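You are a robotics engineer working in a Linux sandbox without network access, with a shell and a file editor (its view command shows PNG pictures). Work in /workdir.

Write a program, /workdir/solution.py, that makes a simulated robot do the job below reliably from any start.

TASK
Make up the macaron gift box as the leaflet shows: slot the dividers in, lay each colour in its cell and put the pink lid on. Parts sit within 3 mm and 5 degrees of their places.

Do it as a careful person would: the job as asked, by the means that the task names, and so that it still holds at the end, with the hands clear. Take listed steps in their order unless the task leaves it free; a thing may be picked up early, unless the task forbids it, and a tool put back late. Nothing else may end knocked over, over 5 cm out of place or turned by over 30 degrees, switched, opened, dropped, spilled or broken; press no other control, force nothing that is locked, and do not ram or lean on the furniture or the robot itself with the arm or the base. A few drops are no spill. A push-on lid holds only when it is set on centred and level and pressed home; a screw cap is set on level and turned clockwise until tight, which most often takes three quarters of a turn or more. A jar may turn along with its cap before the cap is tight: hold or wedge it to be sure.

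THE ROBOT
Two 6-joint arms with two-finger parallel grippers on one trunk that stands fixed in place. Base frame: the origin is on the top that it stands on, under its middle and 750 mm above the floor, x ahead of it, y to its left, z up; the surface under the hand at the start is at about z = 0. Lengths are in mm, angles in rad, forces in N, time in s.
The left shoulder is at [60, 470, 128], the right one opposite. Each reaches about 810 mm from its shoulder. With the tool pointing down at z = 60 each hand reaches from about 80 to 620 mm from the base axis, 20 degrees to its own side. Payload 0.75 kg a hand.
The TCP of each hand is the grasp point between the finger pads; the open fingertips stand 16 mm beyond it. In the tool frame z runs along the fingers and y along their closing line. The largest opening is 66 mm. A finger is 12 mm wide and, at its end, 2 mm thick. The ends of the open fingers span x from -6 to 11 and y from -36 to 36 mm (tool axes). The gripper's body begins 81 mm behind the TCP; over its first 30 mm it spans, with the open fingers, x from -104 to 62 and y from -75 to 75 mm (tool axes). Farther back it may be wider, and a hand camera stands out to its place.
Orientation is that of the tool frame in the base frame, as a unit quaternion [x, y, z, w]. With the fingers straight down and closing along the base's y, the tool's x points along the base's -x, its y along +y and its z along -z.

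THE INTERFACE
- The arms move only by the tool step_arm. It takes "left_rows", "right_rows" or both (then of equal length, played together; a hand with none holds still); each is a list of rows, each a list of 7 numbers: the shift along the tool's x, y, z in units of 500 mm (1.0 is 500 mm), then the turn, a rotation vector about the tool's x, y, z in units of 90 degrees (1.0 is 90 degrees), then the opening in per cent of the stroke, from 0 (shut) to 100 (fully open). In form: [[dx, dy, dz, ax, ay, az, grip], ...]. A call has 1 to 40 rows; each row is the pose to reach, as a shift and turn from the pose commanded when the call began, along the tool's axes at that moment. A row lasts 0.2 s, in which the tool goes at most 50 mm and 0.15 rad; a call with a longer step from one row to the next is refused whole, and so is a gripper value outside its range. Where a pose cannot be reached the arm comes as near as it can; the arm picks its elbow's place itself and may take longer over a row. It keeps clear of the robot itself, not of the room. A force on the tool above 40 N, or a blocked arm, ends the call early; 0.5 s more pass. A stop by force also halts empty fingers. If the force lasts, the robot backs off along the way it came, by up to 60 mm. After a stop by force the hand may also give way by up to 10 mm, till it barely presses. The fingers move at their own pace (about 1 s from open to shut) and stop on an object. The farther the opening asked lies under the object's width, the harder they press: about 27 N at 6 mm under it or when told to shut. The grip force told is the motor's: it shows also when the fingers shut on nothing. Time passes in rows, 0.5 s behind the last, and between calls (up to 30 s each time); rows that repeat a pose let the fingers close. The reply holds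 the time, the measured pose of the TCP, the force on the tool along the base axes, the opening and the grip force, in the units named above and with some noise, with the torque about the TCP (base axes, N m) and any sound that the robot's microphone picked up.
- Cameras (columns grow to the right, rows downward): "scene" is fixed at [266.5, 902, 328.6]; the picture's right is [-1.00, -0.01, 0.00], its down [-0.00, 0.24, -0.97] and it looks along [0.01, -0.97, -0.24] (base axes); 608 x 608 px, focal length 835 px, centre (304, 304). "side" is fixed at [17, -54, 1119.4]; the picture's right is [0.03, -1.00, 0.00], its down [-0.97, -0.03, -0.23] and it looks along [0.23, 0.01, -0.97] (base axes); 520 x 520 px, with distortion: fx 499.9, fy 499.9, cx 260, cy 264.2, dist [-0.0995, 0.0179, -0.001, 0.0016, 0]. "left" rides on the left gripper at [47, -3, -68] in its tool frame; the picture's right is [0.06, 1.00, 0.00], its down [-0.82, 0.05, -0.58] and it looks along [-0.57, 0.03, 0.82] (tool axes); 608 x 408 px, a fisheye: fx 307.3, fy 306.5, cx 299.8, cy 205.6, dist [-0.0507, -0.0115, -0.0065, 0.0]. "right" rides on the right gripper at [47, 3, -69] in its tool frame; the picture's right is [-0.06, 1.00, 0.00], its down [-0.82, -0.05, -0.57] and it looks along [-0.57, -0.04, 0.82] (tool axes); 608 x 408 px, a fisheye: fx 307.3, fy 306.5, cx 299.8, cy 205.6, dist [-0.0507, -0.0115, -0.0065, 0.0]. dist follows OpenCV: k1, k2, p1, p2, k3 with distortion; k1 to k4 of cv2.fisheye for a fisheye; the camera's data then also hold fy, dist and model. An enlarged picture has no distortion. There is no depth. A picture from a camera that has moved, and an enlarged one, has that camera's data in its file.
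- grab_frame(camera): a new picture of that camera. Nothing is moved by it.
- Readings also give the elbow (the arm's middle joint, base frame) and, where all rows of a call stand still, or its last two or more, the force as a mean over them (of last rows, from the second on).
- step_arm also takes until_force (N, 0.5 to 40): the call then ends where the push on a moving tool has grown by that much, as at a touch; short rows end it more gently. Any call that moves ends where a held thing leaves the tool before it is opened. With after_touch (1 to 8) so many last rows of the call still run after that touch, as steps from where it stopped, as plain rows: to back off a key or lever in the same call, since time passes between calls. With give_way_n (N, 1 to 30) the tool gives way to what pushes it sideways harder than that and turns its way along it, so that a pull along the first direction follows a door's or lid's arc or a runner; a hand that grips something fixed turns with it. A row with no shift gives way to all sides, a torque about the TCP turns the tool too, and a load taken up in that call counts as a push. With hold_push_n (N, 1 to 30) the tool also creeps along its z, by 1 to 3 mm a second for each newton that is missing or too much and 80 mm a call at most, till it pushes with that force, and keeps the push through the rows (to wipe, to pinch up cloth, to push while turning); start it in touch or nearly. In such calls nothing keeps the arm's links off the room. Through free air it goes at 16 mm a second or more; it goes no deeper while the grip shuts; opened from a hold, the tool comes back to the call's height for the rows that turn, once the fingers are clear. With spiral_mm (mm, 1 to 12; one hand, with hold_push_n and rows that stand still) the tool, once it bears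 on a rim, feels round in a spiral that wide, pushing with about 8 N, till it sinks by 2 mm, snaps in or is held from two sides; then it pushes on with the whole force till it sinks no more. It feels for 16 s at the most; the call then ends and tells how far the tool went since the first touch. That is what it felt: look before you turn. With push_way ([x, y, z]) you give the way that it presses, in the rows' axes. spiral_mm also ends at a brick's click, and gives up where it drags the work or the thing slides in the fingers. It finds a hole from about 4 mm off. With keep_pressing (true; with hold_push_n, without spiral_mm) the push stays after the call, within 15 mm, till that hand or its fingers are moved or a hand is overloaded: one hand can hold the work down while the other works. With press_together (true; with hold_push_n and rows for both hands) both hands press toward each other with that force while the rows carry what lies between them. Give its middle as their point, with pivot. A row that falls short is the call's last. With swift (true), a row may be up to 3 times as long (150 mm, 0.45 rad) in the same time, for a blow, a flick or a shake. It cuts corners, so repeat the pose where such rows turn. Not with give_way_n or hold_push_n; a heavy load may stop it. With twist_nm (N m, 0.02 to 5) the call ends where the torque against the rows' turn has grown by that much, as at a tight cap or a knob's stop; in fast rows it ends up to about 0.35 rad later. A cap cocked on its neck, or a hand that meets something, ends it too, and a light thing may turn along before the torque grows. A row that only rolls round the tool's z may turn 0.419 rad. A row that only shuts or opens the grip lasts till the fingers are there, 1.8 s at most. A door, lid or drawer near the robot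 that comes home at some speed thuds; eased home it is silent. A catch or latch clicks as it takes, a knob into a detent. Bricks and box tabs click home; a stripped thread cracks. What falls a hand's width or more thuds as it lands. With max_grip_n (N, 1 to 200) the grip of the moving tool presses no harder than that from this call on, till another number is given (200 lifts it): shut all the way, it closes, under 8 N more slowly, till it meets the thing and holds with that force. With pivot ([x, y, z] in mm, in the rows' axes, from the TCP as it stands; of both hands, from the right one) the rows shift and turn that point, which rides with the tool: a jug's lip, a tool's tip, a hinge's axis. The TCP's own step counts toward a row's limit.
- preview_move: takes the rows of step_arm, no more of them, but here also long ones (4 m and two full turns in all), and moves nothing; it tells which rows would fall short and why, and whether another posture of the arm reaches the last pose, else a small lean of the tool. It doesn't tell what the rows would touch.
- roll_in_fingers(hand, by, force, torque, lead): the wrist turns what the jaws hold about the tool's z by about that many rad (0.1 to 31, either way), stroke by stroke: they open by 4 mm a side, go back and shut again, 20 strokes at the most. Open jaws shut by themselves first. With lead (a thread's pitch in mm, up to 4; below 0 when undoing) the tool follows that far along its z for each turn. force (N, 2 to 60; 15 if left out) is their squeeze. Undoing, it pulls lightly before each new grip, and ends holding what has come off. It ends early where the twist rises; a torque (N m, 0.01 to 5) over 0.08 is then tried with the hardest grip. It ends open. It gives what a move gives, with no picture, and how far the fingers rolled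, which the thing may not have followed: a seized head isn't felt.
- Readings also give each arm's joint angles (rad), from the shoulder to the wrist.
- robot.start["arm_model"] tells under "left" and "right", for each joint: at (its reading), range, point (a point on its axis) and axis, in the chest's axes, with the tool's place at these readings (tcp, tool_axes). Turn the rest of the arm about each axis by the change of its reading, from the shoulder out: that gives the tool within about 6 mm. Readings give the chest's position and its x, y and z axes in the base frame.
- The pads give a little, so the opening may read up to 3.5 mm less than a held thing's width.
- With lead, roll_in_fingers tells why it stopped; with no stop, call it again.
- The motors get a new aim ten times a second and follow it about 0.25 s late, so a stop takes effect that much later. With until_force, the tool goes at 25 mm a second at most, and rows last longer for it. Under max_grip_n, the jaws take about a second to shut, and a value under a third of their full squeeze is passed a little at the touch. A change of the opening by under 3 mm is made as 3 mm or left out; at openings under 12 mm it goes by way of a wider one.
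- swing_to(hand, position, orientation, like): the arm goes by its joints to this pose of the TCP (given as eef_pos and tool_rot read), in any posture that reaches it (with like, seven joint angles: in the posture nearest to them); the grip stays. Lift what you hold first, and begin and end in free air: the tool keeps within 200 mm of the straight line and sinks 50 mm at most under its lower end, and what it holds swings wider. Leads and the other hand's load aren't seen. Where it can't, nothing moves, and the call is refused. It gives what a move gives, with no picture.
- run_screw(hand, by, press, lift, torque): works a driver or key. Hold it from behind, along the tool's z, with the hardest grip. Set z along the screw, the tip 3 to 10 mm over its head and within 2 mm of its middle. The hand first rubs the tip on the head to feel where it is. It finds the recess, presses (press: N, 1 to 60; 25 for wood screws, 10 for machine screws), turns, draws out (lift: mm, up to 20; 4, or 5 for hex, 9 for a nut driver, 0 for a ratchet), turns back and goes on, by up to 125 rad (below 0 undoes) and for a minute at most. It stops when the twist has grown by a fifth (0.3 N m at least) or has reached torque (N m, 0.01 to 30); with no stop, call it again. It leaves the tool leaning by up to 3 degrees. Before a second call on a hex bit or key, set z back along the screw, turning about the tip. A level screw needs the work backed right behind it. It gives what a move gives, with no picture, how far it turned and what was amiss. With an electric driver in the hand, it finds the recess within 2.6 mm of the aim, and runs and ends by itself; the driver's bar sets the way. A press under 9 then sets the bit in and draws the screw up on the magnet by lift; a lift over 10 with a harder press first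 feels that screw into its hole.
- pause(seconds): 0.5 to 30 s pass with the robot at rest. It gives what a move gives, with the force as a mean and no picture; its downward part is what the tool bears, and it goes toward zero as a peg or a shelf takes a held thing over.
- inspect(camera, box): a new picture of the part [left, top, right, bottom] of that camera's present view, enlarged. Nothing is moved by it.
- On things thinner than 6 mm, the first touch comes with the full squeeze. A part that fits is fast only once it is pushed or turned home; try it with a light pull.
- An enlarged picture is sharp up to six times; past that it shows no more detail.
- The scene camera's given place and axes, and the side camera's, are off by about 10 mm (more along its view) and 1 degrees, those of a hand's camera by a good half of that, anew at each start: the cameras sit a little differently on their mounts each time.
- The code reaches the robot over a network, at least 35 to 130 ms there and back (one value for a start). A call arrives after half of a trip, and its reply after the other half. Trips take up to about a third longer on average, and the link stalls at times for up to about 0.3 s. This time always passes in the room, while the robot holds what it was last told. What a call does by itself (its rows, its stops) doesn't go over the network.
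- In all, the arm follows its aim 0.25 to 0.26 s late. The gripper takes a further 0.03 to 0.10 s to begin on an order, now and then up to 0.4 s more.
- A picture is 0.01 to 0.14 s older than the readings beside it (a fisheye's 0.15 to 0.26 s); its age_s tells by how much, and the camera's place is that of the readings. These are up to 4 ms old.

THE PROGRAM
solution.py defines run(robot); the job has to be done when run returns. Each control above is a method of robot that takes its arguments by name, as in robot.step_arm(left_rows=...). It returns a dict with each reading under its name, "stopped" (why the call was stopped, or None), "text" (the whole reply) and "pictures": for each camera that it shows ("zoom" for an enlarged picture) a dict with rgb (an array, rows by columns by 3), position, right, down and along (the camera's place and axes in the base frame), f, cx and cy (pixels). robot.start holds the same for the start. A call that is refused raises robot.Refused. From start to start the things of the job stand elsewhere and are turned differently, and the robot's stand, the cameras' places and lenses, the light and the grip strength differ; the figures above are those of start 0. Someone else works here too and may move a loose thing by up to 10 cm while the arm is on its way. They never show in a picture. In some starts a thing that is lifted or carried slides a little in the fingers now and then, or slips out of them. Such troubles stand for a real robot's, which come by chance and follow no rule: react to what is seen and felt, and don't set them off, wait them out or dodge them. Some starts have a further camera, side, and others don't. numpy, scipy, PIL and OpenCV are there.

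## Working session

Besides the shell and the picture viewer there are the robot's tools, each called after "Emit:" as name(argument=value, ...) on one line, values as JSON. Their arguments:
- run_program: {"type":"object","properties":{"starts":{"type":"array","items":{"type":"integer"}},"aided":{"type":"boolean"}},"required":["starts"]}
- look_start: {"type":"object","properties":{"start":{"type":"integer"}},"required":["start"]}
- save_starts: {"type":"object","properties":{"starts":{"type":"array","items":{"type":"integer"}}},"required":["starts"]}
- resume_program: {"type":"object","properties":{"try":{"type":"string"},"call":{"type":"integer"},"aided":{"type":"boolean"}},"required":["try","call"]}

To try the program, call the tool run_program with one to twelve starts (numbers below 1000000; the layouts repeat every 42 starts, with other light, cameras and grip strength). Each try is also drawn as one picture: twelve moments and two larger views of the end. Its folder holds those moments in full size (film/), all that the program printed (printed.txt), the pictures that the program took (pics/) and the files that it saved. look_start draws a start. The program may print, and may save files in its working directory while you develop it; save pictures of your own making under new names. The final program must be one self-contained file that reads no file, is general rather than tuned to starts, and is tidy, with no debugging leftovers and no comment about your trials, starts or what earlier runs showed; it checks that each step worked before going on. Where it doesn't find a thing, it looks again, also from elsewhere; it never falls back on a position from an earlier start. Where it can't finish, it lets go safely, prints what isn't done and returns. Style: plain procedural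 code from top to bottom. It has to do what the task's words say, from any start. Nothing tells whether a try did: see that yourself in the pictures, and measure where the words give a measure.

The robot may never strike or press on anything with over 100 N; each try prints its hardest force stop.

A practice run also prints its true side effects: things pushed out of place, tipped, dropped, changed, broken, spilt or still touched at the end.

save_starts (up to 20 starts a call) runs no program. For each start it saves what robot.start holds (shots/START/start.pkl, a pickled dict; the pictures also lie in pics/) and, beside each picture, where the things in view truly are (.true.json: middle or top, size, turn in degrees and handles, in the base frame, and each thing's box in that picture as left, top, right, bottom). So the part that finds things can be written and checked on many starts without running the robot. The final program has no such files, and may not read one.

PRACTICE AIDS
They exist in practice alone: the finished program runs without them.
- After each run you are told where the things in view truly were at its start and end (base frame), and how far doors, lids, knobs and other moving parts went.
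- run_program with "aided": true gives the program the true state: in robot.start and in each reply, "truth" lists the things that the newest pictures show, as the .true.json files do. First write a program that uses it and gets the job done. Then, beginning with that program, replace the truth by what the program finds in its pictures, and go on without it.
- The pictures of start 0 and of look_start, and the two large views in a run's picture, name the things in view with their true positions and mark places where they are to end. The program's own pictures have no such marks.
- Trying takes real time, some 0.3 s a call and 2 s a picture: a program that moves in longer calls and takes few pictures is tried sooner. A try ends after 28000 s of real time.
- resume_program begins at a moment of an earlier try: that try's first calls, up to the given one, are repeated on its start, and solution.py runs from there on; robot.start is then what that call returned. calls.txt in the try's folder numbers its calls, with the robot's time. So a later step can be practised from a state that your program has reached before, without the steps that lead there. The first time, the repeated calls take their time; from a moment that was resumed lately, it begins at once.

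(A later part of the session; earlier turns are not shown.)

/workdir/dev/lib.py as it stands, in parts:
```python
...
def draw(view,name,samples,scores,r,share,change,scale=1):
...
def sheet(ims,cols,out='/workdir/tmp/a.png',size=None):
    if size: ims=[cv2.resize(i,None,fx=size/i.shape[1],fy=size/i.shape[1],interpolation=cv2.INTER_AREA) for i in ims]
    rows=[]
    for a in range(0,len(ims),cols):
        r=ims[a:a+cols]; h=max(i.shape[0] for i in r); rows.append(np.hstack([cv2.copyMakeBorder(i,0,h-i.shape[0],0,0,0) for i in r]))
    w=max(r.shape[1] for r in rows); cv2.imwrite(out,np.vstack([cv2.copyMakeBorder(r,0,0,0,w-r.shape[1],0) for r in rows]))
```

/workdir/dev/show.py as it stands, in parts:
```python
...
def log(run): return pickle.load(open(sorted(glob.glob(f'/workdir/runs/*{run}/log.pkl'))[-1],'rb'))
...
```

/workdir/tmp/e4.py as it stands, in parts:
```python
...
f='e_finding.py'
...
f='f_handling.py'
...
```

```bash
cd /workdir && sed -n 331,600p src/f_handling.py; cat src/z_run.py; cat dev/build.sh; ls dev tmp runs | head -120
```

```text
         14, 200, (0.35, 4))
    arms[giver]['load'] = None
    thing['taken_at'] = raised(in_box(SEATS[name]), RIM - FLOOR) @ DIVIDER_GRIP
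    set_fingers(robot, giver, 36)
    lift_off(robot, giver)
    park(robot, giver)


def line_up_divider(robot, name, seat):
    """Holds a divider just over its slot, and measures it there from above and from the side."""
    hand, ready = things[name]['on'], pitched(name, seat, 2.3, 7, 13)
    for _ in range(3):
        move(robot, hand, tool_for(name, in_box(ready)), 15)
        square_up(hand, name, DIVIDER_GRIP)
        require(refine(take_view(robot, hand), 'box', (3, 3, 1, 0.005, 0.005, 0.02)), 'the box has moved')
        require(watch(robot, name, (5, 0.3, 5, 0.005, 0.08, 0.003)), f'the {name} is not to be seen in the fingers')
        if np.abs(twist(inverse(ready) @ against_box(name)) * (1, 1, 1, 50, 100, 100)).max() < 3:
            return True
    return False


def feed_divider(robot, name, seat):
    """Dips a divider's near end between its ribs and keeps it against the wall while the far end follows.

    The box slides along a little. It is drawn away from its middle, so that it doesn't turn.
    """
    loose, inside = (4, 0.7, 5, 0.01, 0.08, 0.01), RIM - FLOOR - 2.5
    carry(robot, name, in_box(pitched(name, seat, 2.3, -6, 13)))
    if end_heights(name)[0] > inside:
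        return False
    outward = apply(seat, (-half_length(name), 0, -FLOOR)) / half_length(name)
    carry(robot, name, in_box(frame(4.5 * outward) @ pitched(name, seat, -0.5, -6, 1)), 1.5)
    for _ in range(2):
        view = take_view(robot, things[name]['on'])
        if not (refine(view, 'box', (4, 4, 1, 0.005, 0.005, 0.02)) and watch(robot, name, loose)):
            return False
        if end_heights(name).max() < inside:
            break
        carry(robot, name, in_box(pitched(name, seat, -1, -6, 0)))
    else:
        return False
    for depth in (1.5, 4):
        carry(robot, name, raised(in_box(seat), -depth))
        watch(robot, name, loose, 0.25)
        if end_heights(name).max() < 2.3:
            return True
    return False


def slot_in(robot, anew, name):
    if things[name]['on'] is None:
        pick_up_divider(robot, name)
    if things[name]['on'] in HANDS and things[name]['width'] > 10:
        hand_over(robot, name)
    hand = 'left' if things[name]['on'] == 'left' else 'right'
    if anew:
        find(robot, hand, 'box')
    bring_box_within_reach(robot, HANDS)
    if anew and things[name]['on'] == 'rack':
        find(robot, 'right', 'rack')
    seats = [SEATS[name] @ turn for turn in HALF_TURNS]
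    ways = [[pitched(name, seat, 48.5 - half_length(name), 45, 13), pitched(name, seat, 2.3, 20, 13)] for seat in seats]
    choice = easiest(hand, [[in_box(pose) @ DIVIDER_GRIP for pose in way] for way in ways])
    seat, (over, near) = seats[choice], ways[choice]
    post_watcher(robot, hand, in_box(near) @ DIVIDER_GRIP)
    if things[name]['on'] == 'rack':
        fetch_divider(robot, name, in_box(over) @ DIVIDER_GRIP)
    bring_over_box(robot, name, over)
    for _ in range(4):
        if line_up_divider(robot, name, seat) and feed_divider(robot, name, seat):
            break
        NOTE('again', end_heights(name))  #dev
        rise(robot, hand, 55, 8)
    else:
        raise RuntimeError(f'the {name} did not go in')
    let_go(robot, name, 14)
    require(watch(robot, name, (2, 0.5, 4, 0.01, 0.04, 0.005), 0.25), f'the {name} is not to be seen in its slot')
    NOTE('left at', end_heights(name))  #dev
    require(end_heights(name).max() < 2.5, f'the {name} stands too high')
    place(name, in_box(seat))
    things[name]['on'] = 'box'
    look(robot, hand, 'box')


# ---------------------------------------------------------------- the macarons

MACARONS = {f'{COLOUR_NAMES[colour]} macaron {1 + (cell[1] < 0)}': cell for cell, colour in PLAN.items()}
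MACARON_GRIP = pointing((0, 0, MACARON_HEIGHT - 11.5), 0)
DIAGONALS = np.pi / 4 * np.array((1, 5, 3, 7))


def off_centre(name, cell):
    """How far a macaron is from the middle of a cell's floor."""
    return against_box(name)[:3, 3] - (cell + (FLOOR,))


def cell_round(name):
    """The cell in which a macaron lies, if any."""
    return next((cell for cell in PLAN if np.linalg.norm(off_centre(name, cell)) < 12), None)


def finger_room(name, tool):
    """How near the fingers come to the box and the other macarons when they stand open round one."""
    tips = apply(tool, [(3, -31, 16), (3, 31, 16)])
    others = [thing['pose'][:2, 3] for other, thing in things.items() if 'macaron' in other and other != name]
    outside = np.abs(apply(inverse(things['box']['pose']), tips)[:, :2]) - (102, 52)
    return min(np.linalg.norm(tips[:, None, :2] - others, axis=2).min() - 20, outside.max(1).min())


def measure_macaron(robot, name, slack):
    """Measures a macaron and the box in one picture. Returns whether both are about where expected."""
    view = take_view(robot, 'left')
    return refine(view, 'box', (4, 4, 2, 0.005, 0.005, 0.02)) and refine(view, name, slack + LEVEL, 0.3)


def nudge_macaron(robot, name, cell):
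    """Shuts the fingers loosely on a macaron along a diagonal of its cell, which slides it to the middle."""
    headings = DIAGONALS[2:] if np.prod(off_centre(name, cell)[:2]) > 0 else DIAGONALS[:2]
    grips = [pointing(cell + (RIM - 1.5,), heading) for heading in headings]
    grip = grips[easiest('left', [[raised(in_box(grip), 20)] for grip in grips])]
    arms['left']['opening'] = 47
    travel(robot, 'left', raised(in_box(grip), 15))
    for _ in range(2):
        require(measure_macaron(robot, name, (3, 3, 0.3)), f'the {name} is no longer where it was')
        settle(robot, 'left', in_box(grip), (0.7, 1.2), 5)
    set_fingers(robot, 'left', 40.5, 3)
    set_fingers(robot, 'left', 46)
    lift_off(robot, 'left')
    place(name, in_box(frame(cell + (FLOOR,))))


def centre_macaron(robot, name, cell):
    """Sees to it that a macaron lies flat in the middle of a cell."""
    for _ in range(4):
        require(measure_macaron(robot, name, (3, 3, 0.3)), f'the {name} is not to be seen in its cell')
        NOTE('lies', cell, off_centre(name, cell))  #dev
        if np.linalg.norm(off_centre(name, cell)) < 1.9:
            return
        nudge_macaron(robot, name, cell)
    raise RuntimeError(f'the {name} is not in the middle of its cell')


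def fetch_macaron(robot, name, work):
    """Takes a macaron with the fingers clear of its neighbours, or in two corners if it fell into a cell."""
    cell, headings, opening = cell_round(name), np.arange(24) * np.pi / 12, 56
    if cell:
        centre_macaron(robot, name, cell)
        headings, opening = heading_of(things['box']['pose']) + DIAGONALS, 46
    poses = [upright(things[name]['pose'][:3, 3], heading) for heading in headings]
    options = [[raised(pose @ MACARON_GRIP, 55), work] for pose in poses]
    place(name, poses[easiest('left', options, lambda option: 2 * np.clip(14 - finger_room(name, option[0]), 0, 20))])
    take(robot, 'left', name, MACARON_GRIP, lambda: look(robot, 'left', name), opening, 3, (36, 43))
    rise(robot, 'left', 62, 10)


def lower_macaron(robot, name, seat):
    """Lowers a macaron into its cell, with the fingers in two of the corners."""
    cell = MACARONS[name]
    bring_over_box(robot, name, raised(seat, 75))
    move(robot, 'left', tool_for(name, raised(in_box(seat), 33)), 15)
    require(measure_macaron(robot, name, (5, 0.5, 5)), f'the {name} is not to be seen over its cell')
    carry(robot, name, raised(in_box(seat), 12))
    for _ in range(3):
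        settle(robot, 'left', tool_for(name, raised(in_box(seat), 1.5)), (0.8, 1.2), 5)
        require(measure_macaron(robot, name, (2, 0.5, 2)), f'the {name} is not to be seen in its cell')
        NOTE('release', off_centre(name, cell))  #dev
        if np.linalg.norm(off_centre(name, cell)[:2]) < 1.2 and off_centre(name, cell)[2] < 3.5:
            break
    require(off_centre(name, cell)[2] < 6, f'the {name} did not go into its cell')
    let_go(robot, name, 44)
    place(name, in_box(seat))


def lay_macaron(robot, anew, name):
    """Lays a macaron in its cell or, if it lies there already, makes sure that it does so well."""
    cell = MACARONS[name]
    park(robot, 'right')
    if anew:
        find(robot, 'left', 'box')
    if (anew or is_unseen(name)) and things[name]['on'] != 'left':
        things[name]['on'] = None
        find(robot, 'left', name)
    bring_box_within_reach(robot, ['left'])
    seats = [upright(cell + (FLOOR,), heading) for heading in DIAGONALS]
    works = [[raised(in_box(seat) @ MACARON_GRIP, 66)] for seat in seats]
    choice = easiest('left', works)
    if things[name]['on'] == 'left':
        lower_macaron(robot, name, seats[choice])
    elif cell_round(name) != cell:
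        fetch_macaron(robot, name, works[choice][0])
        lower_macaron(robot, name, seats[choice])
    else:
        travel(robot, 'left', works[choice][0])
    things[name]['on'] = 'box'
    centre_macaron(robot, name, cell)


# ---------------------------------------------------------------- the lid

LID_GRIP = pointing((0, 0, LID_HEIGHT + 3.5), np.pi / 2)
LID_SLACK = (5, 5, 5, 0.04, 0.04, 0.04)


def lid_offsets(seat):
    """How far the lid's lower corners are from their places: the most sideways, and the most in height."""
    corners = np.array([(x, y, 0) for x in (-105, 105) for y in (-55, 55)])
    misses = apply(inverse(seat) @ against_box('lid'), corners) - corners
    return np.abs(misses[:, :2]).max(), misses[:, 2].max()


def lid_sits(robot, seat):
    """Whether the left camera sees the lid all the way down on the box."""
    seen = watch(robot, 'lid', LID_SLACK)
    NOTE('lid', np.array(lid_offsets(seat)))  #dev
    return seen and lid_offsets(seat)[0] < 6 and lid_offsets(seat)[1] < 3


def fetch_lid(robot, work, slack):
    options = [[raised(things['lid']['pose'] @ turn @ LID_GRIP, 55), work] for turn in HALF_TURNS]
    place('lid', things['lid']['pose'] @ HALF_TURNS[easiest('right', options)])
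    take(robot, 'right', 'lid', LID_GRIP, lambda: look(robot, 'right', 'lid', slack), 40, 200, (8, 25))
    rise(robot, 'right', 85, 10)


def put_lid_on(robot, anew):
    if anew and things['lid']['on'] != 'right':
        find(robot, 'right', 'lid', UNSURE)
    covered = things['lid']['on'] != 'right' and np.linalg.norm(against_box('lid')[:2, 3]) < 105
    if anew and not covered:
        find(robot, 'left', 'box')
    seats = [frame((0, 0, PLINTH)) @ turn for turn in HALF_TURNS]
    works = [[raised(in_box(seat) @ LID_GRIP, 45)] for seat in seats]
    choice = easiest('right', works)
    seat, work = seats[choice], works[choice][0]
    post_watcher(robot, 'right', work)
    if covered and lid_sits(robot, nearest_turn(seat, against_box('lid'), 2)):
        return
    if things['lid']['on'] != 'right':
        fetch_lid(robot, work, ASKEW if anew else RESTING)
    require(travel(robot, 'right', tool_for('lid', raised(in_box(seat), 42)), 80, 25), 'the box is out of reach')
    for _ in range(4):
        require(watch(robot, 'lid', LID_SLACK), 'the lid and the box are not both to be seen')
        NOTE('lid', np.array(lid_offsets(seat)))  #dev
        if lid_offsets(seat)[0] < 1.6 and lid_offsets(seat)[1] < 34:
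            break
        settle(robot, 'right', tool_for('lid', raised(in_box(seat), 29)), pace=10)
    for height in (12, -2, -10, 0):
        carry(robot, 'lid', raised(in_box(seat), height))
        watch(robot, 'lid', LID_SLACK)
        NOTE('lid', np.array(lid_offsets(seat)))  #dev
        require(lid_offsets(seat)[1] < max(height, 0) + 6, 'the lid caught on the rim')
    let_go(robot, 'lid', 34)
    require(lid_sits(robot, seat), 'the lid does not sit on the box')


# ---------------------------------------------------------------- the job

def set_up(robot):
    """Starts afresh, with the things that are yet to be found far under the table."""
    for store in (arms, things, sightings):
        store.clear()
    room.update(wall=-570, watcher='left', post=None)
    for hand in HANDS:
        set_up_arm(robot, hand)
    add_thing('box', box_shape(), UNSEEN)
    add_thing('lid', lid_shape(), UNSEEN)
    add_thing('rack', rack_shape(), UNSEEN)
    for row, name in enumerate(SEATS):
        shape = divider_shape(48.5, [0], False) if row else divider_shape(98.5, [-50, 0, 50], True)
        add_thing(name, shape, UNSEEN @ frame((0, 48 - 32 * row, 8)), 'rack')
    for name, cell in MACARONS.items():
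        add_thing(name, macaron_shape(PLAN[cell]), UNSEEN)
    add_thing('black macaron', macaron_shape(FINGER), UNSEEN)


def look_round(robot, anew):
    """Calibrates both arms on the things, and notes where the macarons seem to be."""
    if anew:
        sightings.clear()
    find_wall(survey(robot, 'right', ['box', 'rack', 'lid']))
    views = survey(robot, 'left', ['box'])
    for name in [name for name in things if 'macaron' in name]:
        place(name, (candidates(views, name) + [UNSEEN])[0])
        NOTE('spot', name, things[name]['pose'][:3, 3])  #dev


def withdraw(robot):
    """Lifts both hands off the work, and draws the empty ones back. A box in the hand is set down."""
    for hand in sorted(HANDS, key=lambda hand: things[hand]['pose'][2, 3]):
        if arms[hand]['load'] == 'box':
            put_back(robot, hand)
        if arms[hand]['load']:
            rise(robot, hand, 85, 10)
        else:
            lift_off(robot, hand)
            park(robot, hand)


def leave(robot, anew):
    """Puts back what the hands still hold, and takes them clear of the work."""
    withdraw(robot)
    for hand in HANDS:
        if arms[hand]['load']:
            put_back(robot, hand)
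            park(robot, hand)


def attempt(robot, step, *arguments):
    """Does a step, and begins it anew with a fresh look where something goes wrong. Returns whether it is done."""
    for number in range(7):
        try:
            if number:
                withdraw(robot)
            step(robot, number > 0, *arguments)
            return True
        except (RuntimeError, ValueError, robot.Refused) as trouble:
            print(f'Trouble: {trouble}.')
            NOTE('TROUBLE', trouble, '' if type(trouble) is RuntimeError else _tb.format_exc())  #dev
    return False


def run(robot):
    set_up(robot)
    steps = [('finding the things', look_round)]
    steps += [(f'the {name}', slot_in, name) for name in SEATS]
    steps += [(f'the {name}', lay_macaron, name) for name in MACARONS]
    steps += [(f'the last look at the {name}', lay_macaron, name) for name in MACARONS]
    steps += [('the lid', put_lid_on)]
    while steps and attempt(robot, *steps[0][1:]):
        steps.pop(0)
    attempt(robot, leave)
    steps = steps[:1]  #dev
    print('Not done: ' + ', '.join(step[0] for step in steps) + '.' if steps else 'The gift box is made up.')
#!/bin/bash
# build.sh final | build.sh ["resume=('run',k), first='short divider 2', ..."]
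cd /workdir
if [ "$1" = final ]; then cat src/*.py | grep -v '#dev$' > solution.py; else cat src/*.py dev/hook.py > solution.py; echo "_CFG.update($1)" >> solution.py; fi
python3 -m py_compile solution.py && wc -l solution.py
dev:
base0.py
build.sh
calib.py
errs.py
hook.py
kin.py
lib.py
plot.py
rec.sh
show.py
truth.py
v1.py

runs:
003_start0
004_start0
005_start0
006_start0
007_start1
008_start1
009_start2
010_start2
011_start0
011_start1
011_start5
011_start7
012_start0
012_start1
013_start0
013_start1
014_start0
014_start1
015_start0
016_start0
016_start1
017_start2
017_start3
017_start4
017_start5
017_start6
017_start7
018_start15
018_start25
018_start27
018_start4
018_start5
018_start7
019_start15
020_start10
020_start15
020_start27
020_start5
020_start8
020_start9
021_start11
021_start12
021_start13
021_start14
021_start16
021_start17
021_start18
021_start19
021_start20
021_start21
022_start21
023_start1
023_start2
023_start3
023_start4
024_start1
024_start2
024_start3
024_start4

tmp:
a.png
an1.py
b.png
big.py
boxcal.pkl
cal2.pkl
col.py
e1.py
e2.py
e3.py
e4.py
e5.py
ed.py
f1.py
fing.pkl
g1.py
g2.py
g3.py
g4.py
g5.py
g6.py
h1.py
h2.py
h3.py
h4.py
h5.py
j1.py
j2.py
j3.py
j4.py
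k1.py
k2.py
kdata.pkl
m.py
m1.png
m2.png
m3.png
mont.py
o1.py
px.py
q1.py
q2.py
q3.py
q4.py
```

```bash
cd /workdir && cat dev/hook.py; cat dev/rec.sh; cat tmp/r3.py; cat tmp/ed.py; cat tmp/q2.py; cat tmp/q7.py; cat tmp/q1.py
```

```text
# ---- development harness
import pickle as _pk, time as _time, copy as _copy, traceback as _tb
np.set_printoptions(precision=2, suppress=True, linewidth=200)
_LOG = dict(calls=[], notes=[], fits=[], errs=[], snaps=[])
_CFG = dict(resume=None, first=None, last=None, drop=None, tries=7, anew=True)
def NOTE(*a):
    s = '[%d] ' % len(_LOG['calls']) + ' '.join(str(x) for x in a); _LOG['notes'].append(s)
def ERR(hand, goal, touching, distance):
    a = arms[hand]; _LOG['errs'].append((len(_LOG['calls']), hand, distance, difference(things[hand]['pose'], true_tool(hand, goal)[0]), goal - a['angles'], touching))
def TRACE(view, name, samples, scores, r, share, change):
    _LOG['fits'].append((len(_LOG['calls']), name, dict(pixels=samples['pixels'].astype(np.float32), normals=samples['normals'].astype(np.float32)), scores.astype(np.float16), r.astype(np.float16), share, change))
def _snap():
    return dict(arms={h: dict(a, balks=list(a['balks'])) for h, a in arms.items()}, room=dict(room), n=len(sightings),
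                things={n: {k: v for k, v in t.items() if k != 'shape'} for n, t in things.items()})
_DROP = {}
def _practice_drop(k):
    """Opens the fingers on purpose somewhere along a carry."""
    hand = 'left' if 'left_rows' in k else 'right'; name = arms[hand]['load']; cfg = _CFG['drop']
    if not name or not cfg or not any(w in name for w in cfg['names']): return False
    if name not in _DROP: _DROP[name] = _RNG.uniform(*cfg['range'][_RNG.integers(len(cfg['range']))]) if _RNG.random() < cfg.get('p', 1) else np.inf
    rows = np.array(k[hand + '_rows']); path = np.cumsum(np.linalg.norm(np.diff(np.r_[[np.zeros(3)], rows[:, :3] * 500], axis=0), axis=1))
    if path[-1] < _DROP[name]: _DROP[name] -= path[-1]; return False
    i = int(np.searchsorted(path, _DROP[name])); _DROP[name] = np.inf
    rows = np.r_[rows, rows[-1:], rows[-1:]][:i + 3]; rows[i:, 6] = min(100, (things[name]['width'] + 7) / .66)
    k[hand + '_rows'] = rows.tolist(); NOTE('PRACTICE DROP', name); return True
class _Proxy:
    def __init__(s, robot, start): s._r = robot; s.start = start; s.Refused = robot.Refused; _LOG['start'] = start
    def __getattr__(s, n):
        def call(**k):
            _LOG['snaps'].append(_snap())
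            drop = n == 'step_arm' and _practice_drop(k)
            try: r = getattr(s._r, n)(**k)
            except Exception as e:
                _LOG['calls'].append((n, k, {'refused': str(e)}, {})); raise
            if drop:
                hand = 'left' if 'left_rows' in k else 'right'; note_readings(r); r = dict(r, stopped='the held thing left the tool')
                _FAKE.append((hand, twist(inverse(read_tool(hand, arms[hand]['command'])[0] @ frame(np.array(k[hand + '_rows'][-1][:3]) * 500, np.array(k[hand + '_rows'][-1][3:6]) * np.pi / 2)) @ read_tool(hand, arms[hand]['angles'] + .5 * droop(hand, arms[hand]['angles']))[0])))
                row = (_FAKE[-1][1] / np.repeat((500, np.pi / 2), 3)).tolist() + [k[hand + '_rows'][-1][6]]
                r = dict(s._r.step_arm(**{hand + '_rows': [row]}), stopped='the held thing left the tool'); _LOG['extra'] = _LOG.get('extra', []) + [len(_LOG['calls']) + 1]
            _LOG['calls'].append((n, k, r, {a: (t['pose'].copy(), t['on']) for a, t in things.items()})); return r
        return call
_FAKE = []
_run, _set_up, _attempt = run, set_up, attempt
def set_up(robot):
    _set_up(robot)
    if _CFG['resume']:
        L, k = _OLD, _CFG['resume'][1]
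        if 'snaps' in L:
            S = L['snaps'][k]; arms.update(S['arms']); room.update(S['room']); sightings.extend(L['sightings'][:S['n']])
            for n, t in S['things'].items(): things[n].update(t)
        else:
            arms.update(L['arms']); room['wall'] = -600
            for n, (p, on) in L['things'].items(): things[n].update(pose=p, on=on, touches=9)
_STATE = dict(on=None, off=False)
def attempt(robot, step, *a):
    label = a[0] if a else step.__name__
    if step is leave: return _attempt(robot, step, *a)
    if _STATE['off']: return True
    if _CFG['first'] and not _STATE['on']:
        if label != _CFG['first']: return True
        _STATE['on'] = True; real = step
        step = lambda robot, anew, *a: real(robot, anew or _CFG['anew'], *a)
    count = [0]; inner = step
    def limited(robot, anew, *a):
        count[0] += 1
        if count[0] > _CFG['tries']: raise KeyboardInterrupt
        return inner(robot, anew, *a)
    try: done = _attempt(robot, limited, *a)
    except KeyboardInterrupt: done = False
    if label == _CFG['last']: _STATE['off'] = True
    return done
def run(robot):
    global _OLD, _RNG
    t0 = _time.process_time(); start = robot.start
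    if _CFG['resume']: _OLD = _pk.load(open('/workdir/runs/%s/log.pkl' % _CFG['resume'][0], 'rb')); start = _OLD['start']
    _RNG = np.random.default_rng(int(abs(start['left_eef_pos'][0] * 1000 + start['right_eef_pos'][1] * 10)) + _CFG.get('seed', 0))
    try: _run(_Proxy(robot, start))
    except Exception: NOTE(_tb.format_exc()); print('CRASH', _tb.format_exc()[-600:])
    NOTE('cpu', round(_time.process_time() - t0)); _LOG['arms'] = arms; _LOG['sightings'] = sightings; _LOG['snaps'].append(_snap())
    _LOG['things'] = {a: (t['pose'].copy(), t['on']) for a, t in things.items()}
    _pk.dump(_LOG, open('log.pkl', 'wb'))
    open('notes.txt', 'w').write('\n'.join(_LOG['notes']) + '\n')
def DBG(*a): pass
#!/bin/bash
for d in /workdir/runs/$1*; do echo == $(basename $d); grep -E "PRACT|recognise (l|s)|TROUB|take (l|s).*div.* 2[0-9]\.|again|cut short.*None|no post|drag|Error|plan" $d/notes.txt | grep -v "slipped" | sed 's/ divider//' | cut -c1-150; done
import sys; sys.path.insert(0,'/workdir/tmp'); from r2 import *
def state(S,L,k):
    for n,(p,on) in L['calls'][k-1][3].items():
        S.things[n].update(pose=p,on=on)
    return view_at(S,L,k)
def sub(f,a,b):
    f='/workdir/src/'+f; s=open(f).read(); assert s.count(a)==1,(f,a[:60],s.count(a)); open(f,'w').write(s.replace(a,b))
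def between(f,a,b,new):
    f='/workdir/src/'+f; s=open(f).read(); i=s.index(a); j=s.index(b,i) if b else len(s); open(f,'w').write(s[:i]+new+s[j:])
import sys; sys.path.insert(0,'/workdir/dev'); from show import *
ims=[]
for a in sys.argv[3:]:
    run,ks=a.split(':'); L=log(run)
    for k in map(int,ks.split(',')):
        F=[f for f in L['fits'] if f[0]==k]; p=pic(L,k)
        f=F[-1] if F else None
        im=draw(p,*f[1:]) if f else p['rgb'][...,::-1].copy(); cv2.putText(im,run[-7:]+' '+str(k),(4,36),0,.6,(0,255,255),2); ims.append(im)
sheet(ims,int(sys.argv[1]),size=int(sys.argv[2]))
import sys; sys.path.insert(0,'/workdir/dev'); from show import *
ims=[]; sc=int(sys.argv[2])
for a in sys.argv[3:]:
    run,ks=a.split(':'); L=log(run)
    for k in map(int,ks.split(',')):
        f=[f for f in L['fits'] if f[0]==k][-1]
        im=draw(pic(L,k),*f[1:],scale=sc); c=f[2]['pixels'].mean(0)*sc; x,y=max(220,int(c[0])),max(220,int(c[1]))
        im=im[y-220:y+220,x-220:x+220].copy(); cv2.putText(im,'%s %d %.2f'%(run[4:],k,f[5]),(4,18),0,.6,(255,255,255),2); ims.append(im)
sheet(ims,int(sys.argv[1]))
import sys; sys.path.insert(0,'/workdir/dev'); from lib import *
L=pickle.load(open('/workdir/runs/%s/log.pkl'%sys.argv[1],'rb'))
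for a in sys.argv[2:]:
  a,b=map(int,a.split('-'))
  for i in range(a,b+1):
    n,k,r,st=L['calls'][i-1]
    if n=='step_arm':
        h='left' if 'left_rows' in k else 'right'
        print(i,h,len(k[h+'_rows']),r['clock'],r[h+'_eef_pos'],r[h+'_finger_gap'],r[h+'_grasp_force'],r[h+'_force'],r['stopped'],[l for l in r['text'].split('\n') if 'sound' in l or 'heard' in l])
    else: print(i,n)
```

```bash
cd /workdir && head -90 runs/024_start2/notes.txt | cut -c1-200
```

```text
[11] calibrated 1 0.05 0.1
[17] calibrated 4 0.71 1.8
[19] calibrated 5 0.75 1.9
[21] calibrated 6 0.79 2.3
[23] calibrated 7 0.78 2.4
[25] calibrated 8 0.76 2.5
[25] wall -640
[36] calibrated 9 0.72 2.4
[42] calibrated 12 0.74 2.5
[42] spot blue macaron 1 [188. 332.   4.]
[42] spot beige macaron 1 [260. 352.   4.]
[42] spot red macaron 1 [348. 296.   4.]
[42] spot orange macaron 1 [364. 224.   4.]
[42] spot red macaron 2 [276. 276.   4.]
[42] spot orange macaron 2 [204. 260.   4.]
[42] spot blue macaron 2 [292. 204.   4.]
[42] spot beige macaron 2 [220. 188.   4.]
[42] spot black macaron [328. 360.   4.]
[49] box move right [339.78 -15.1   -0.57] [210.  10.   0.] 0.0 534.649417843132
[58] take box 1.9 [-0.54 -0.7  -0.11]
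[60] carry [-2.47  0.29 -3.09 -0.49  0.12  0.04] 1.9
[61] carry [ 0.02  0.39  1.89  0.06 -0.21 -0.15] 1.9
[73] refine right long divider 0.98 [ 0.41  0.85  0.03  0.02 -0.02 -0.07]
[76] refine right long divider 0.49 [-0.98  0.01  0.05  0.47  0.03  0.15]
[76] TROUBLE the long divider is no longer where it was 
[91] refine right long divider 0.55 [-0.96 -1.5   0.23 -0.16  0.01  0.13]
[91] TROUBLE the long divider is no longer where it was 
[105] refine right long divider 0.97 [ 1.53  0.57  0.07  0.45 -0.02 -0.11]
[108] refine right long divider 0.98 [-0.62 -0.58 -0.02 -0.49  0.03 -0.04]
[112] take long divider 0.8 [0.34 0.06 1.05]
[114] PRACTICE DROP long divider
[115] cut short right the held thing left the tool 
[115] TROUBLE the long divider slipped out of the fingers 
[122] recognise long divider 0.97 [ 317.14 -184.84   15.36] [-0.06 -0.41  0.91] 119.0
[126] recognise long divider 0.97 [ 318.5  -185.96    9.71] [-0.    0.41 -0.91] 120.0
[126] plan right 0 None
[126] plan left 0 None
[126] TROUBLE the left hand does not reach its work 
[127] cpu 73
```

```bash
cd /workdir && cat tmp/r2.py; cat > tmp/t4.py <<'E'
import sys; sys.path.insert(0,'/workdir/tmp'); from r3 import *
L=log('024_start2')
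for k in list(range(17,24))+list(range(66,110)):
    n,kw,r,st=L['calls'][k-1]
    if n=='step_arm': continue
    p=st['rack'][0]; d=st['long divider'][0]
    print(k,n,p[:3,3].round(1),np.degrees(np.arctan2(p[1,0],p[0,0])).round(1),d[:3,3].round(1),np.degrees(np.arctan2(d[1,0],d[0,0])).round(1),[(f[1],round(f[5],2)) for f in L['fits'] if f[0]==k])
E
python3 tmp/t4.py
```

```text
import sys; sys.path.insert(0,'/workdir/dev'); from show import *
def restore(S,L):
    class R: start=L['start']
    S.set_up(R); S.arms.update(L['arms']); return S
def view_at(S,L,k):
    n,a,r,th=L['calls'][k-1]; hand=a['camera']; p=list(r['pictures'].values())[0]
    for j in range(k,0,-1):
        if 'left_eef_pos' in L['calls'][j-1][2]: S.note_readings(L['calls'][j-1][2]); break
    return S.as_view(hand,p)
if __name__=='__main__':
  for run in ('011*0','011*1','011*5','011*7'):
    L=log(run); S=restore(load(),L)
    S.place('rack',L['things']['rack'][0])
    for k in sorted({f[0] for f in L['fits'] if f[1]=='rack' and f[5]>.4}):
        v=view_at(S,L,k); p,s=S.fit(v,'rack',S.UNSURE); S.place('rack',p); print(run,k,round(s,2),p[:3,3],np.degrees(S.twist(p)[3:]),end=' | ')
        print('flip %.2f'%S.fit(v,'rack',S.UNSURE,p@S.upright((0,0,0),np.pi))[1])
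        for n in S.family('rack')[1:]:
            q,s=S.fit(v,n,(3,1.5,.5,.06,.005,.02)); t=S.twist(S.inverse(S.things[n]['pose'])@q); print('     ',n,round(s,2),t[:3],np.degrees(t[3:]))
17 grab_frame [    0.     0. -1000.] 0.0 [   0.   48. -992.] 0.0 [('box', np.float64(0.98))]
19 grab_frame [ 264. -228.    0.] -65.0 [ 307.5 -207.7    8. ] -65.0 [('rack', np.float64(0.92)), ('rack', np.float64(0.91)), ('rack', np.float64(0.19)), ('rack', np.float64(0.75)), ('rack', np.float64(0.19))]
21 grab_frame [ 262.1 -231.4    0.5] -66.9 [ 306.4 -212.5    8. ] -66.9 [('rack', np.float64(0.84)), ('rack', np.float64(0.84)), ('rack', np.float64(0.19)), ('rack', np.float64(0.75)), ('rack', np.float64(0.18))]
23 grab_frame [ 261.1 -231.1    0.4] -67.1 [ 305.3 -212.4    8.6] -67.1 [('lid', np.float64(0.95))]
67 grab_frame [ 265.7 -235.7    0. ] -68.0 [ 310.2 -217.7    8.1] -68.0 [('box', np.float64(0.99))]
72 grab_frame [ 265.7 -235.7    0. ] -68.0 [ 310.2 -217.7    8.1] 112.0 [('rack', np.float64(0.84))]
73 grab_frame [ 266.7 -234.8   -0.1] -67.9 [ 311.1 -216.7    8. ] 112.1 [('long divider', np.float64(0.98))]
75 grab_frame [ 266.7 -234.8   -0.1] -67.9 [ 310.1 -216.7    8.1] 112.1 [('rack', np.float64(0.6)), ('rack', np.float64(0.15)), ('rack', np.float64(0.62)), ('rack', np.float64(0.17)), ('rack', np.float64(0.7)), ('rack', np.float64(0.05)), ('rack', np.float64(0.22)), ('rack', np.float64(0.14)), ('rack', np.float64(0.32))]
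76 grab_frame [ 266.  -235.7    0.3] 112.1 [ 222.5 -253.7    8.8] -68.0 [('long divider', np.float64(0.49)), ('long divider', np.float64(0.49)), ('long divider', np.float64(0.52)), ('long divider', np.float64(0.49)), ('long divider', np.float64(0.48)), ('long divider', np.float64(0.51)), ('long divider', np.float64(0.48)), ('long divider', np.float64(0.47)), ('long divider', np.float64(0.51)), ('long divider', np.float64(0.49)), ('long divider', np.float64(0.49)), ('long divider', np.float64(0.46)), ('long divider', np.float64(0.5))]
84 grab_frame [ 266.  -235.7    0.3] 112.1 [ 222.5 -253.7    8.8] -68.0 [('box', np.float64(0.99))]
86 grab_frame [ 266.  -235.7    0.3] 112.1 [ 222.5 -253.7    8.8] -68.0 [('rack', np.float64(0.68)), ('rack', np.float64(0.68)), ('rack', np.float64(0.13)), ('rack', np.float64(0.87)), ('rack', np.float64(0.12))]
90 grab_frame [ 266.  -235.6   -0.4] -67.8 [ 309.5 -217.3    7.8] 112.2 [('rack', np.float64(0.62)), ('rack', np.float64(0.16)), ('rack', np.float64(0.75)), ('rack', np.float64(0.15)), ('rack', np.float64(0.62)), ('rack', np.float64(0.08)), ('rack', np.float64(0.19))]
91 grab_frame [ 265.9 -235.6    0.7] 112.2 [ 222.4 -253.7    9.1] -67.9 [('long divider', np.float64(0.52)), ('long divider', np.float64(0.53)), ('long divider', np.float64(0.49)), ('long divider', np.float64(0.5)), ('long divider', np.float64(0.51)), ('long divider', np.float64(0.5)), ('long divider', np.float64(0.53)), ('long divider', np.float64(0.49)), ('long divider', np.float64(0.55)), ('long divider', np.float64(0.53)), ('long divider', np.float64(0.51)), ('long divider', np.float64(0.54)), ('long divider', np.float64(0.45))]
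98 grab_frame [ 265.9 -235.6    0.7] 112.2 [ 220.6 -253.4    9.4] -67.8 [('box', np.float64(1.0))]
100 grab_frame [ 265.9 -235.6    0.7] 112.2 [ 220.6 -253.4    9.4] -67.8 [('rack', np.float64(0.68)), ('rack', np.float64(0.67)), ('rack', np.float64(0.18)), ('rack', np.float64(0.87)), ('rack', np.float64(0.12))]
104 grab_frame [ 266.2 -236.    -1.7] -67.9 [ 311.5 -218.1    5.8] 112.2 [('rack', np.float64(0.82))]
105 grab_frame [ 266.  -235.6   -0. ] -67.8 [ 311.2 -217.7    8.3] 112.2 [('long divider', np.float64(0.97))]
107 grab_frame [ 266.  -235.6   -0. ] -67.8 [ 310.1 -216.5    8.3] 112.1 [('rack', np.float64(0.81))]
108 grab_frame [ 265.3 -235.2   -0.8] -67.8 [ 309.4 -216.1    7.5] 112.1 [('long divider', np.float64(0.98))]
```

```bash
cd /workdir && cat dev/show.py | head -60; cat > tmp/t5.py <<'E'
import sys,glob,os; sys.path.insert(0,'/workdir/dev'); from show import *
for d in sorted(glob.glob('/workdir/runs/02[0-4]*')):
    L=log(os.path.basename(d)); out=[]
    for k in sorted({f[0] for f in L['fits'] if f[1]=='rack'}):
        s=[round(float(f[5]),2) for f in L['fits'] if f[0]==k and f[1]=='rack']
        out.append(s[0] if len(s)==1 else s)
    print(os.path.basename(d),out)
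E
python3 tmp/t5.py
```

```text
#!/usr/bin/env python3
# show.py run [from to] [cols size]: contact sheet of the fits of a run
import sys; sys.path.insert(0,'/workdir/dev'); from lib import *
def log(run): return pickle.load(open(sorted(glob.glob(f'/workdir/runs/*{run}/log.pkl'))[-1],'rb'))
def pic(L,i):
    for j in range(i,0,-1):
        r=L['calls'][j-1][2]
        if r.get('pictures'): return list(r['pictures'].values())[0]
def sheet_fits(L,a,b,cols=4,size=480,only=None):
    ims=[]; F={}
    for f in L['fits']:
        if a<=f[0]<=b and (not only or only in f[1]): F[(f[0],f[1],len(F))]=f
    done={k[0] for k in F}
    for i in range(max(a,1),min(b,len(L['calls']))+1):
        r=L['calls'][i-1][2]
        if r.get('pictures') and i not in done and not only: F[(i,'',0)]=None
    for k in sorted(F,key=lambda k:(k[0],k[2])):
        f=F[k]; p=pic(L,k[0])
        im=draw(p,*f[1:]) if f else p['rgb'][...,::-1].copy(); cv2.putText(im,str(k[0]),(4,36),0,.6,(0,255,255),2); ims.append(im)
    print(len(ims),'panels'); sheet(ims[:cols*6],cols,size=size)
if __name__=='__main__':
    A=sys.argv; sheet_fits(log(A[1]),int(A[2]),int(A[3]),*(int(v) for v in A[4:6]),*A[6:7])
020_start10 [[0.74, 0.74, 0.21, 0.92, 0.22], [0.87, 0.86, 0.14, 0.68, 0.16], 0.84, 0.8, 0.79, 0.74, 0.79, 0.73, 0.77, 0.73]
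020_start15 [[0.72, 0.72, 0.23, 0.89, 0.21], [0.84, 0.85, 0.15, 0.68, 0.17], 0.76, [0.69, 0.12, 0.69, 0.13, 0.69, 0.04, 0.33, 0.29], 0.75, [0.67, 0.06, 0.67, 0.05, 0.5, 0.24, 0.04, 0.18, 0.19], 0.96, 0.95, 0.8, [0.66, 0.66, 0.24, 0.36, 0.32, 0.19, 0.09, 0.12, 0.09], 0.77, 0.92, 0.93]
020_start27 [[0.7, 0.7, 0.17, 0.6, 0.19, 0.12, 0.19, 0.17, 0.24], [0.88, 0.86, 0.17, 0.7, 0.17], 0.77, 0.77, 0.76, 0.83, 0.86, 0.9, 0.9, 0.94, 0.89]
020_start5 [[0.71, 0.71, 0.22, 0.9, 0.23], [0.84, 0.84, 0.17, 0.72, 0.18], 0.79, 0.76, 0.78, 0.82, 0.79, 0.75, 0.81, 0.76]
020_start8 [[0.78, 0.78, 0.24, 0.64, 0.21], [0.86, 0.86, 0.17, 0.69, 0.17], 0.77, [0.68, 0.14, 0.68, 0.16, 0.64, 0.04, 0.04, 0.04], 0.75, [0.65, 0.17, 0.63, 0.15, 0.55, 0.19, 0.21, 0.28, 0.18], 0.77, [0.69, 0.05, 0.03, 0.09, 0.07, 0.06, 0.05, 0.08], 0.95, 0.86]
020_start9 [[0.75, 0.75, 0.22, 0.94, 0.23], [0.91, 0.92, 0.2, 0.75, 0.2], 0.84, 0.81, 0.82, 0.73, 0.8, 0.74, 0.78, 0.73]
021_start11 [[0.75, 0.75, 0.2, 0.93, 0.23], [0.9, 0.9, 0.2, 0.74, 0.21], 0.85, 0.81, 0.8, 0.74, 0.81, 0.74, 0.76, 0.73]
021_start12 [[0.68, 0.67, 0.2, 0.88, 0.21], [0.85, 0.85, 0.15, 0.68, 0.17], 0.81, 0.75, 0.79, [0.6, 0.1, 0.6, 0.11, 0.54, 0.33, 0.05, 0.28, 0.12], 0.8, 0.71, [0.67, 0.66, 0.33, 0.39, 0.25, 0.04, 0.28, 0.06], [0.65, 0.23, 0.4, 0.28, 0.68, 0.08, 0.04, 0.07]]
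021_start13 [[0.69, 0.69, 0.18, 0.88, 0.21], [0.86, 0.86, 0.14, 0.73, 0.15], 0.88, 0.84, 0.8, 0.78, 0.74, 0.7, [0.61, 0.11, 0.26, 0.27, 0.61, 0.12, 0.12, 0.05, 0.09], 0.78, 0.73]
021_start14 [[0.86, 0.86, 0.23, 0.72, 0.22], [0.83, 0.85, 0.16, 0.69, 0.19], 0.79, 0.7, 0.8, 0.71, 0.81, 0.71, 0.78, [0.69, 0.28, 0.36, 0.44, 0.67, 0.42, 0.21, 0.11, 0.09]]
021_start16 [[0.75, 0.75, 0.2, 0.93, 0.21], [0.84, 0.85, 0.14, 0.71, 0.16], 0.82, 0.83, 0.8, 0.74, 0.83, 0.78, 0.79, 0.77]
021_start17 [[0.73, 0.73, 0.21, 0.92, 0.21], [0.86, 0.86, 0.15, 0.69, 0.18], 0.81, 0.75, 0.78, 0.73, 0.91, 0.7, 0.97, 0.95]
021_start18 [[0.82, 0.82, 0.26, 0.67, 0.38], [0.87, 0.87, 0.15, 0.7, 0.2], 0.84, 0.74, 0.87, 0.88, 0.92, 0.89, 0.9, 0.72]
021_start19 [[0.81, 0.81, 0.22, 0.66, 0.21], [0.81, 0.8, 0.17, 0.68, 0.15], 0.73, 0.72, 0.74, [0.67, 0.05, 0.02, 0.02, 0.05, 0.04, 0.06, 0.04, 0.05], 0.76, [0.67, 0.15, 0.34, 0.3, 0.66, 0.36, 0.15, 0.17, 0.07], 0.84, [0.65, 0.28, 0.45, 0.43, 0.6, 0.35, 0.18, 0.1, 0.06]]
021_start20 [[0.69, 0.7, 0.25, 0.84, 0.25], [0.82, 0.82, 0.18, 0.66, 0.17], 0.92, 0.71, 0.76, [0.68, 0.68, 0.17, 0.53, 0.11, 0.06, 0.02, 0.06], 0.7, [0.67, 0.68, 0.19, 0.33, 0.2, 0.05], [0.67, 0.04, 0.05, 0.07, 0.11, 0.15, 0.32, 0.06, 0.19], 0.75, 0.72]
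021_start21 [[0.86, 0.85, 0.21, 0.69, 0.23], [0.83, 0.83, 0.16, 0.69, 0.16], 0.81, 0.77, [0.69, 0.7, 0.14, 0.57, 0.15, 0.17, 0.02, 0.16], 0.74, [0.68, 0.68, 0.13, 0.35, 0.2, 0.19, 0.03, 0.09, 0.04], 0.74]
022_start21 []
023_start1 [[0.69, 0.69, 0.21, 0.59, 0.22], [0.88, 0.85, 0.2, 0.74, 0.16], 0.71, [0.66, 0.14, 0.66, 0.12, 0.66, 0.36, 0.09, 0.43, 0.12]]
023_start2 [[0.93, 0.93, 0.16, 0.78, 0.17], [0.83, 0.85, 0.18, 0.74, 0.18], 0.85, 0.79, 0.93, 0.91]
023_start3 [[0.7, 0.7, 0.21, 0.87, 0.2], [0.83, 0.84, 0.14, 0.69, 0.14], 0.8, 0.75, 0.72, 0.82, 0.72, 0.83, 0.71]
023_start4 [[0.75, 0.75, 0.2, 0.89, 0.2], [0.84, 0.84, 0.2, 0.74, 0.2], 0.92, 0.88, 0.96, 0.91, 0.97, 0.96]
024_start1 [[0.75, 0.75, 0.22, 0.6, 0.22], [0.86, 0.86, 0.17, 0.75, 0.16], 0.72, 0.73, 0.94, 0.94, 0.71, 0.7, 0.95, 0.98]
024_start2 [[0.92, 0.91, 0.19, 0.75, 0.19], [0.84, 0.84, 0.19, 0.75, 0.18], 0.84, [0.6, 0.15, 0.62, 0.17, 0.7, 0.05, 0.22, 0.14, 0.32], [0.68, 0.68, 0.13, 0.87, 0.12], [0.62, 0.16, 0.75, 0.15, 0.62, 0.08, 0.19], [0.68, 0.67, 0.18, 0.87, 0.12], 0.82, 0.81]
024_start3 [[0.69, 0.69, 0.19, 0.88, 0.18], [0.84, 0.86, 0.13, 0.69, 0.13], 0.83, 0.75, 0.81, 0.73, 0.8, 0.72, 0.78, 0.73]
024_start4 [[0.72, 0.72, 0.17, 0.92, 0.17], [0.85, 0.85, 0.2, 0.73, 0.21], 0.9, 0.93, 0.87, 0.95, 0.89, 0.92, 0.83, 0.89, 0.73]
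```

```bash
cd /workdir && cat > tmp/t6.py <<'E'
import sys; sys.path.insert(0,'/workdir/dev'); from show import *
ims=[]
for run,k in (('024_start2',75),('024_start2',21)):
    L=log(run); f=[f for f in L['fits'] if f[0]==k][0]; p=pic(L,k)
    ims.append(draw(p,*f[1:],scale=2)); ims.append(cv2.resize(p['rgb'][...,::-1],None,fx=2,fy=2,interpolation=cv2.INTER_CUBIC))
sheet(ims,2,size=900)
E
python3 tmp/t6.py
```

```text
(no output)
```

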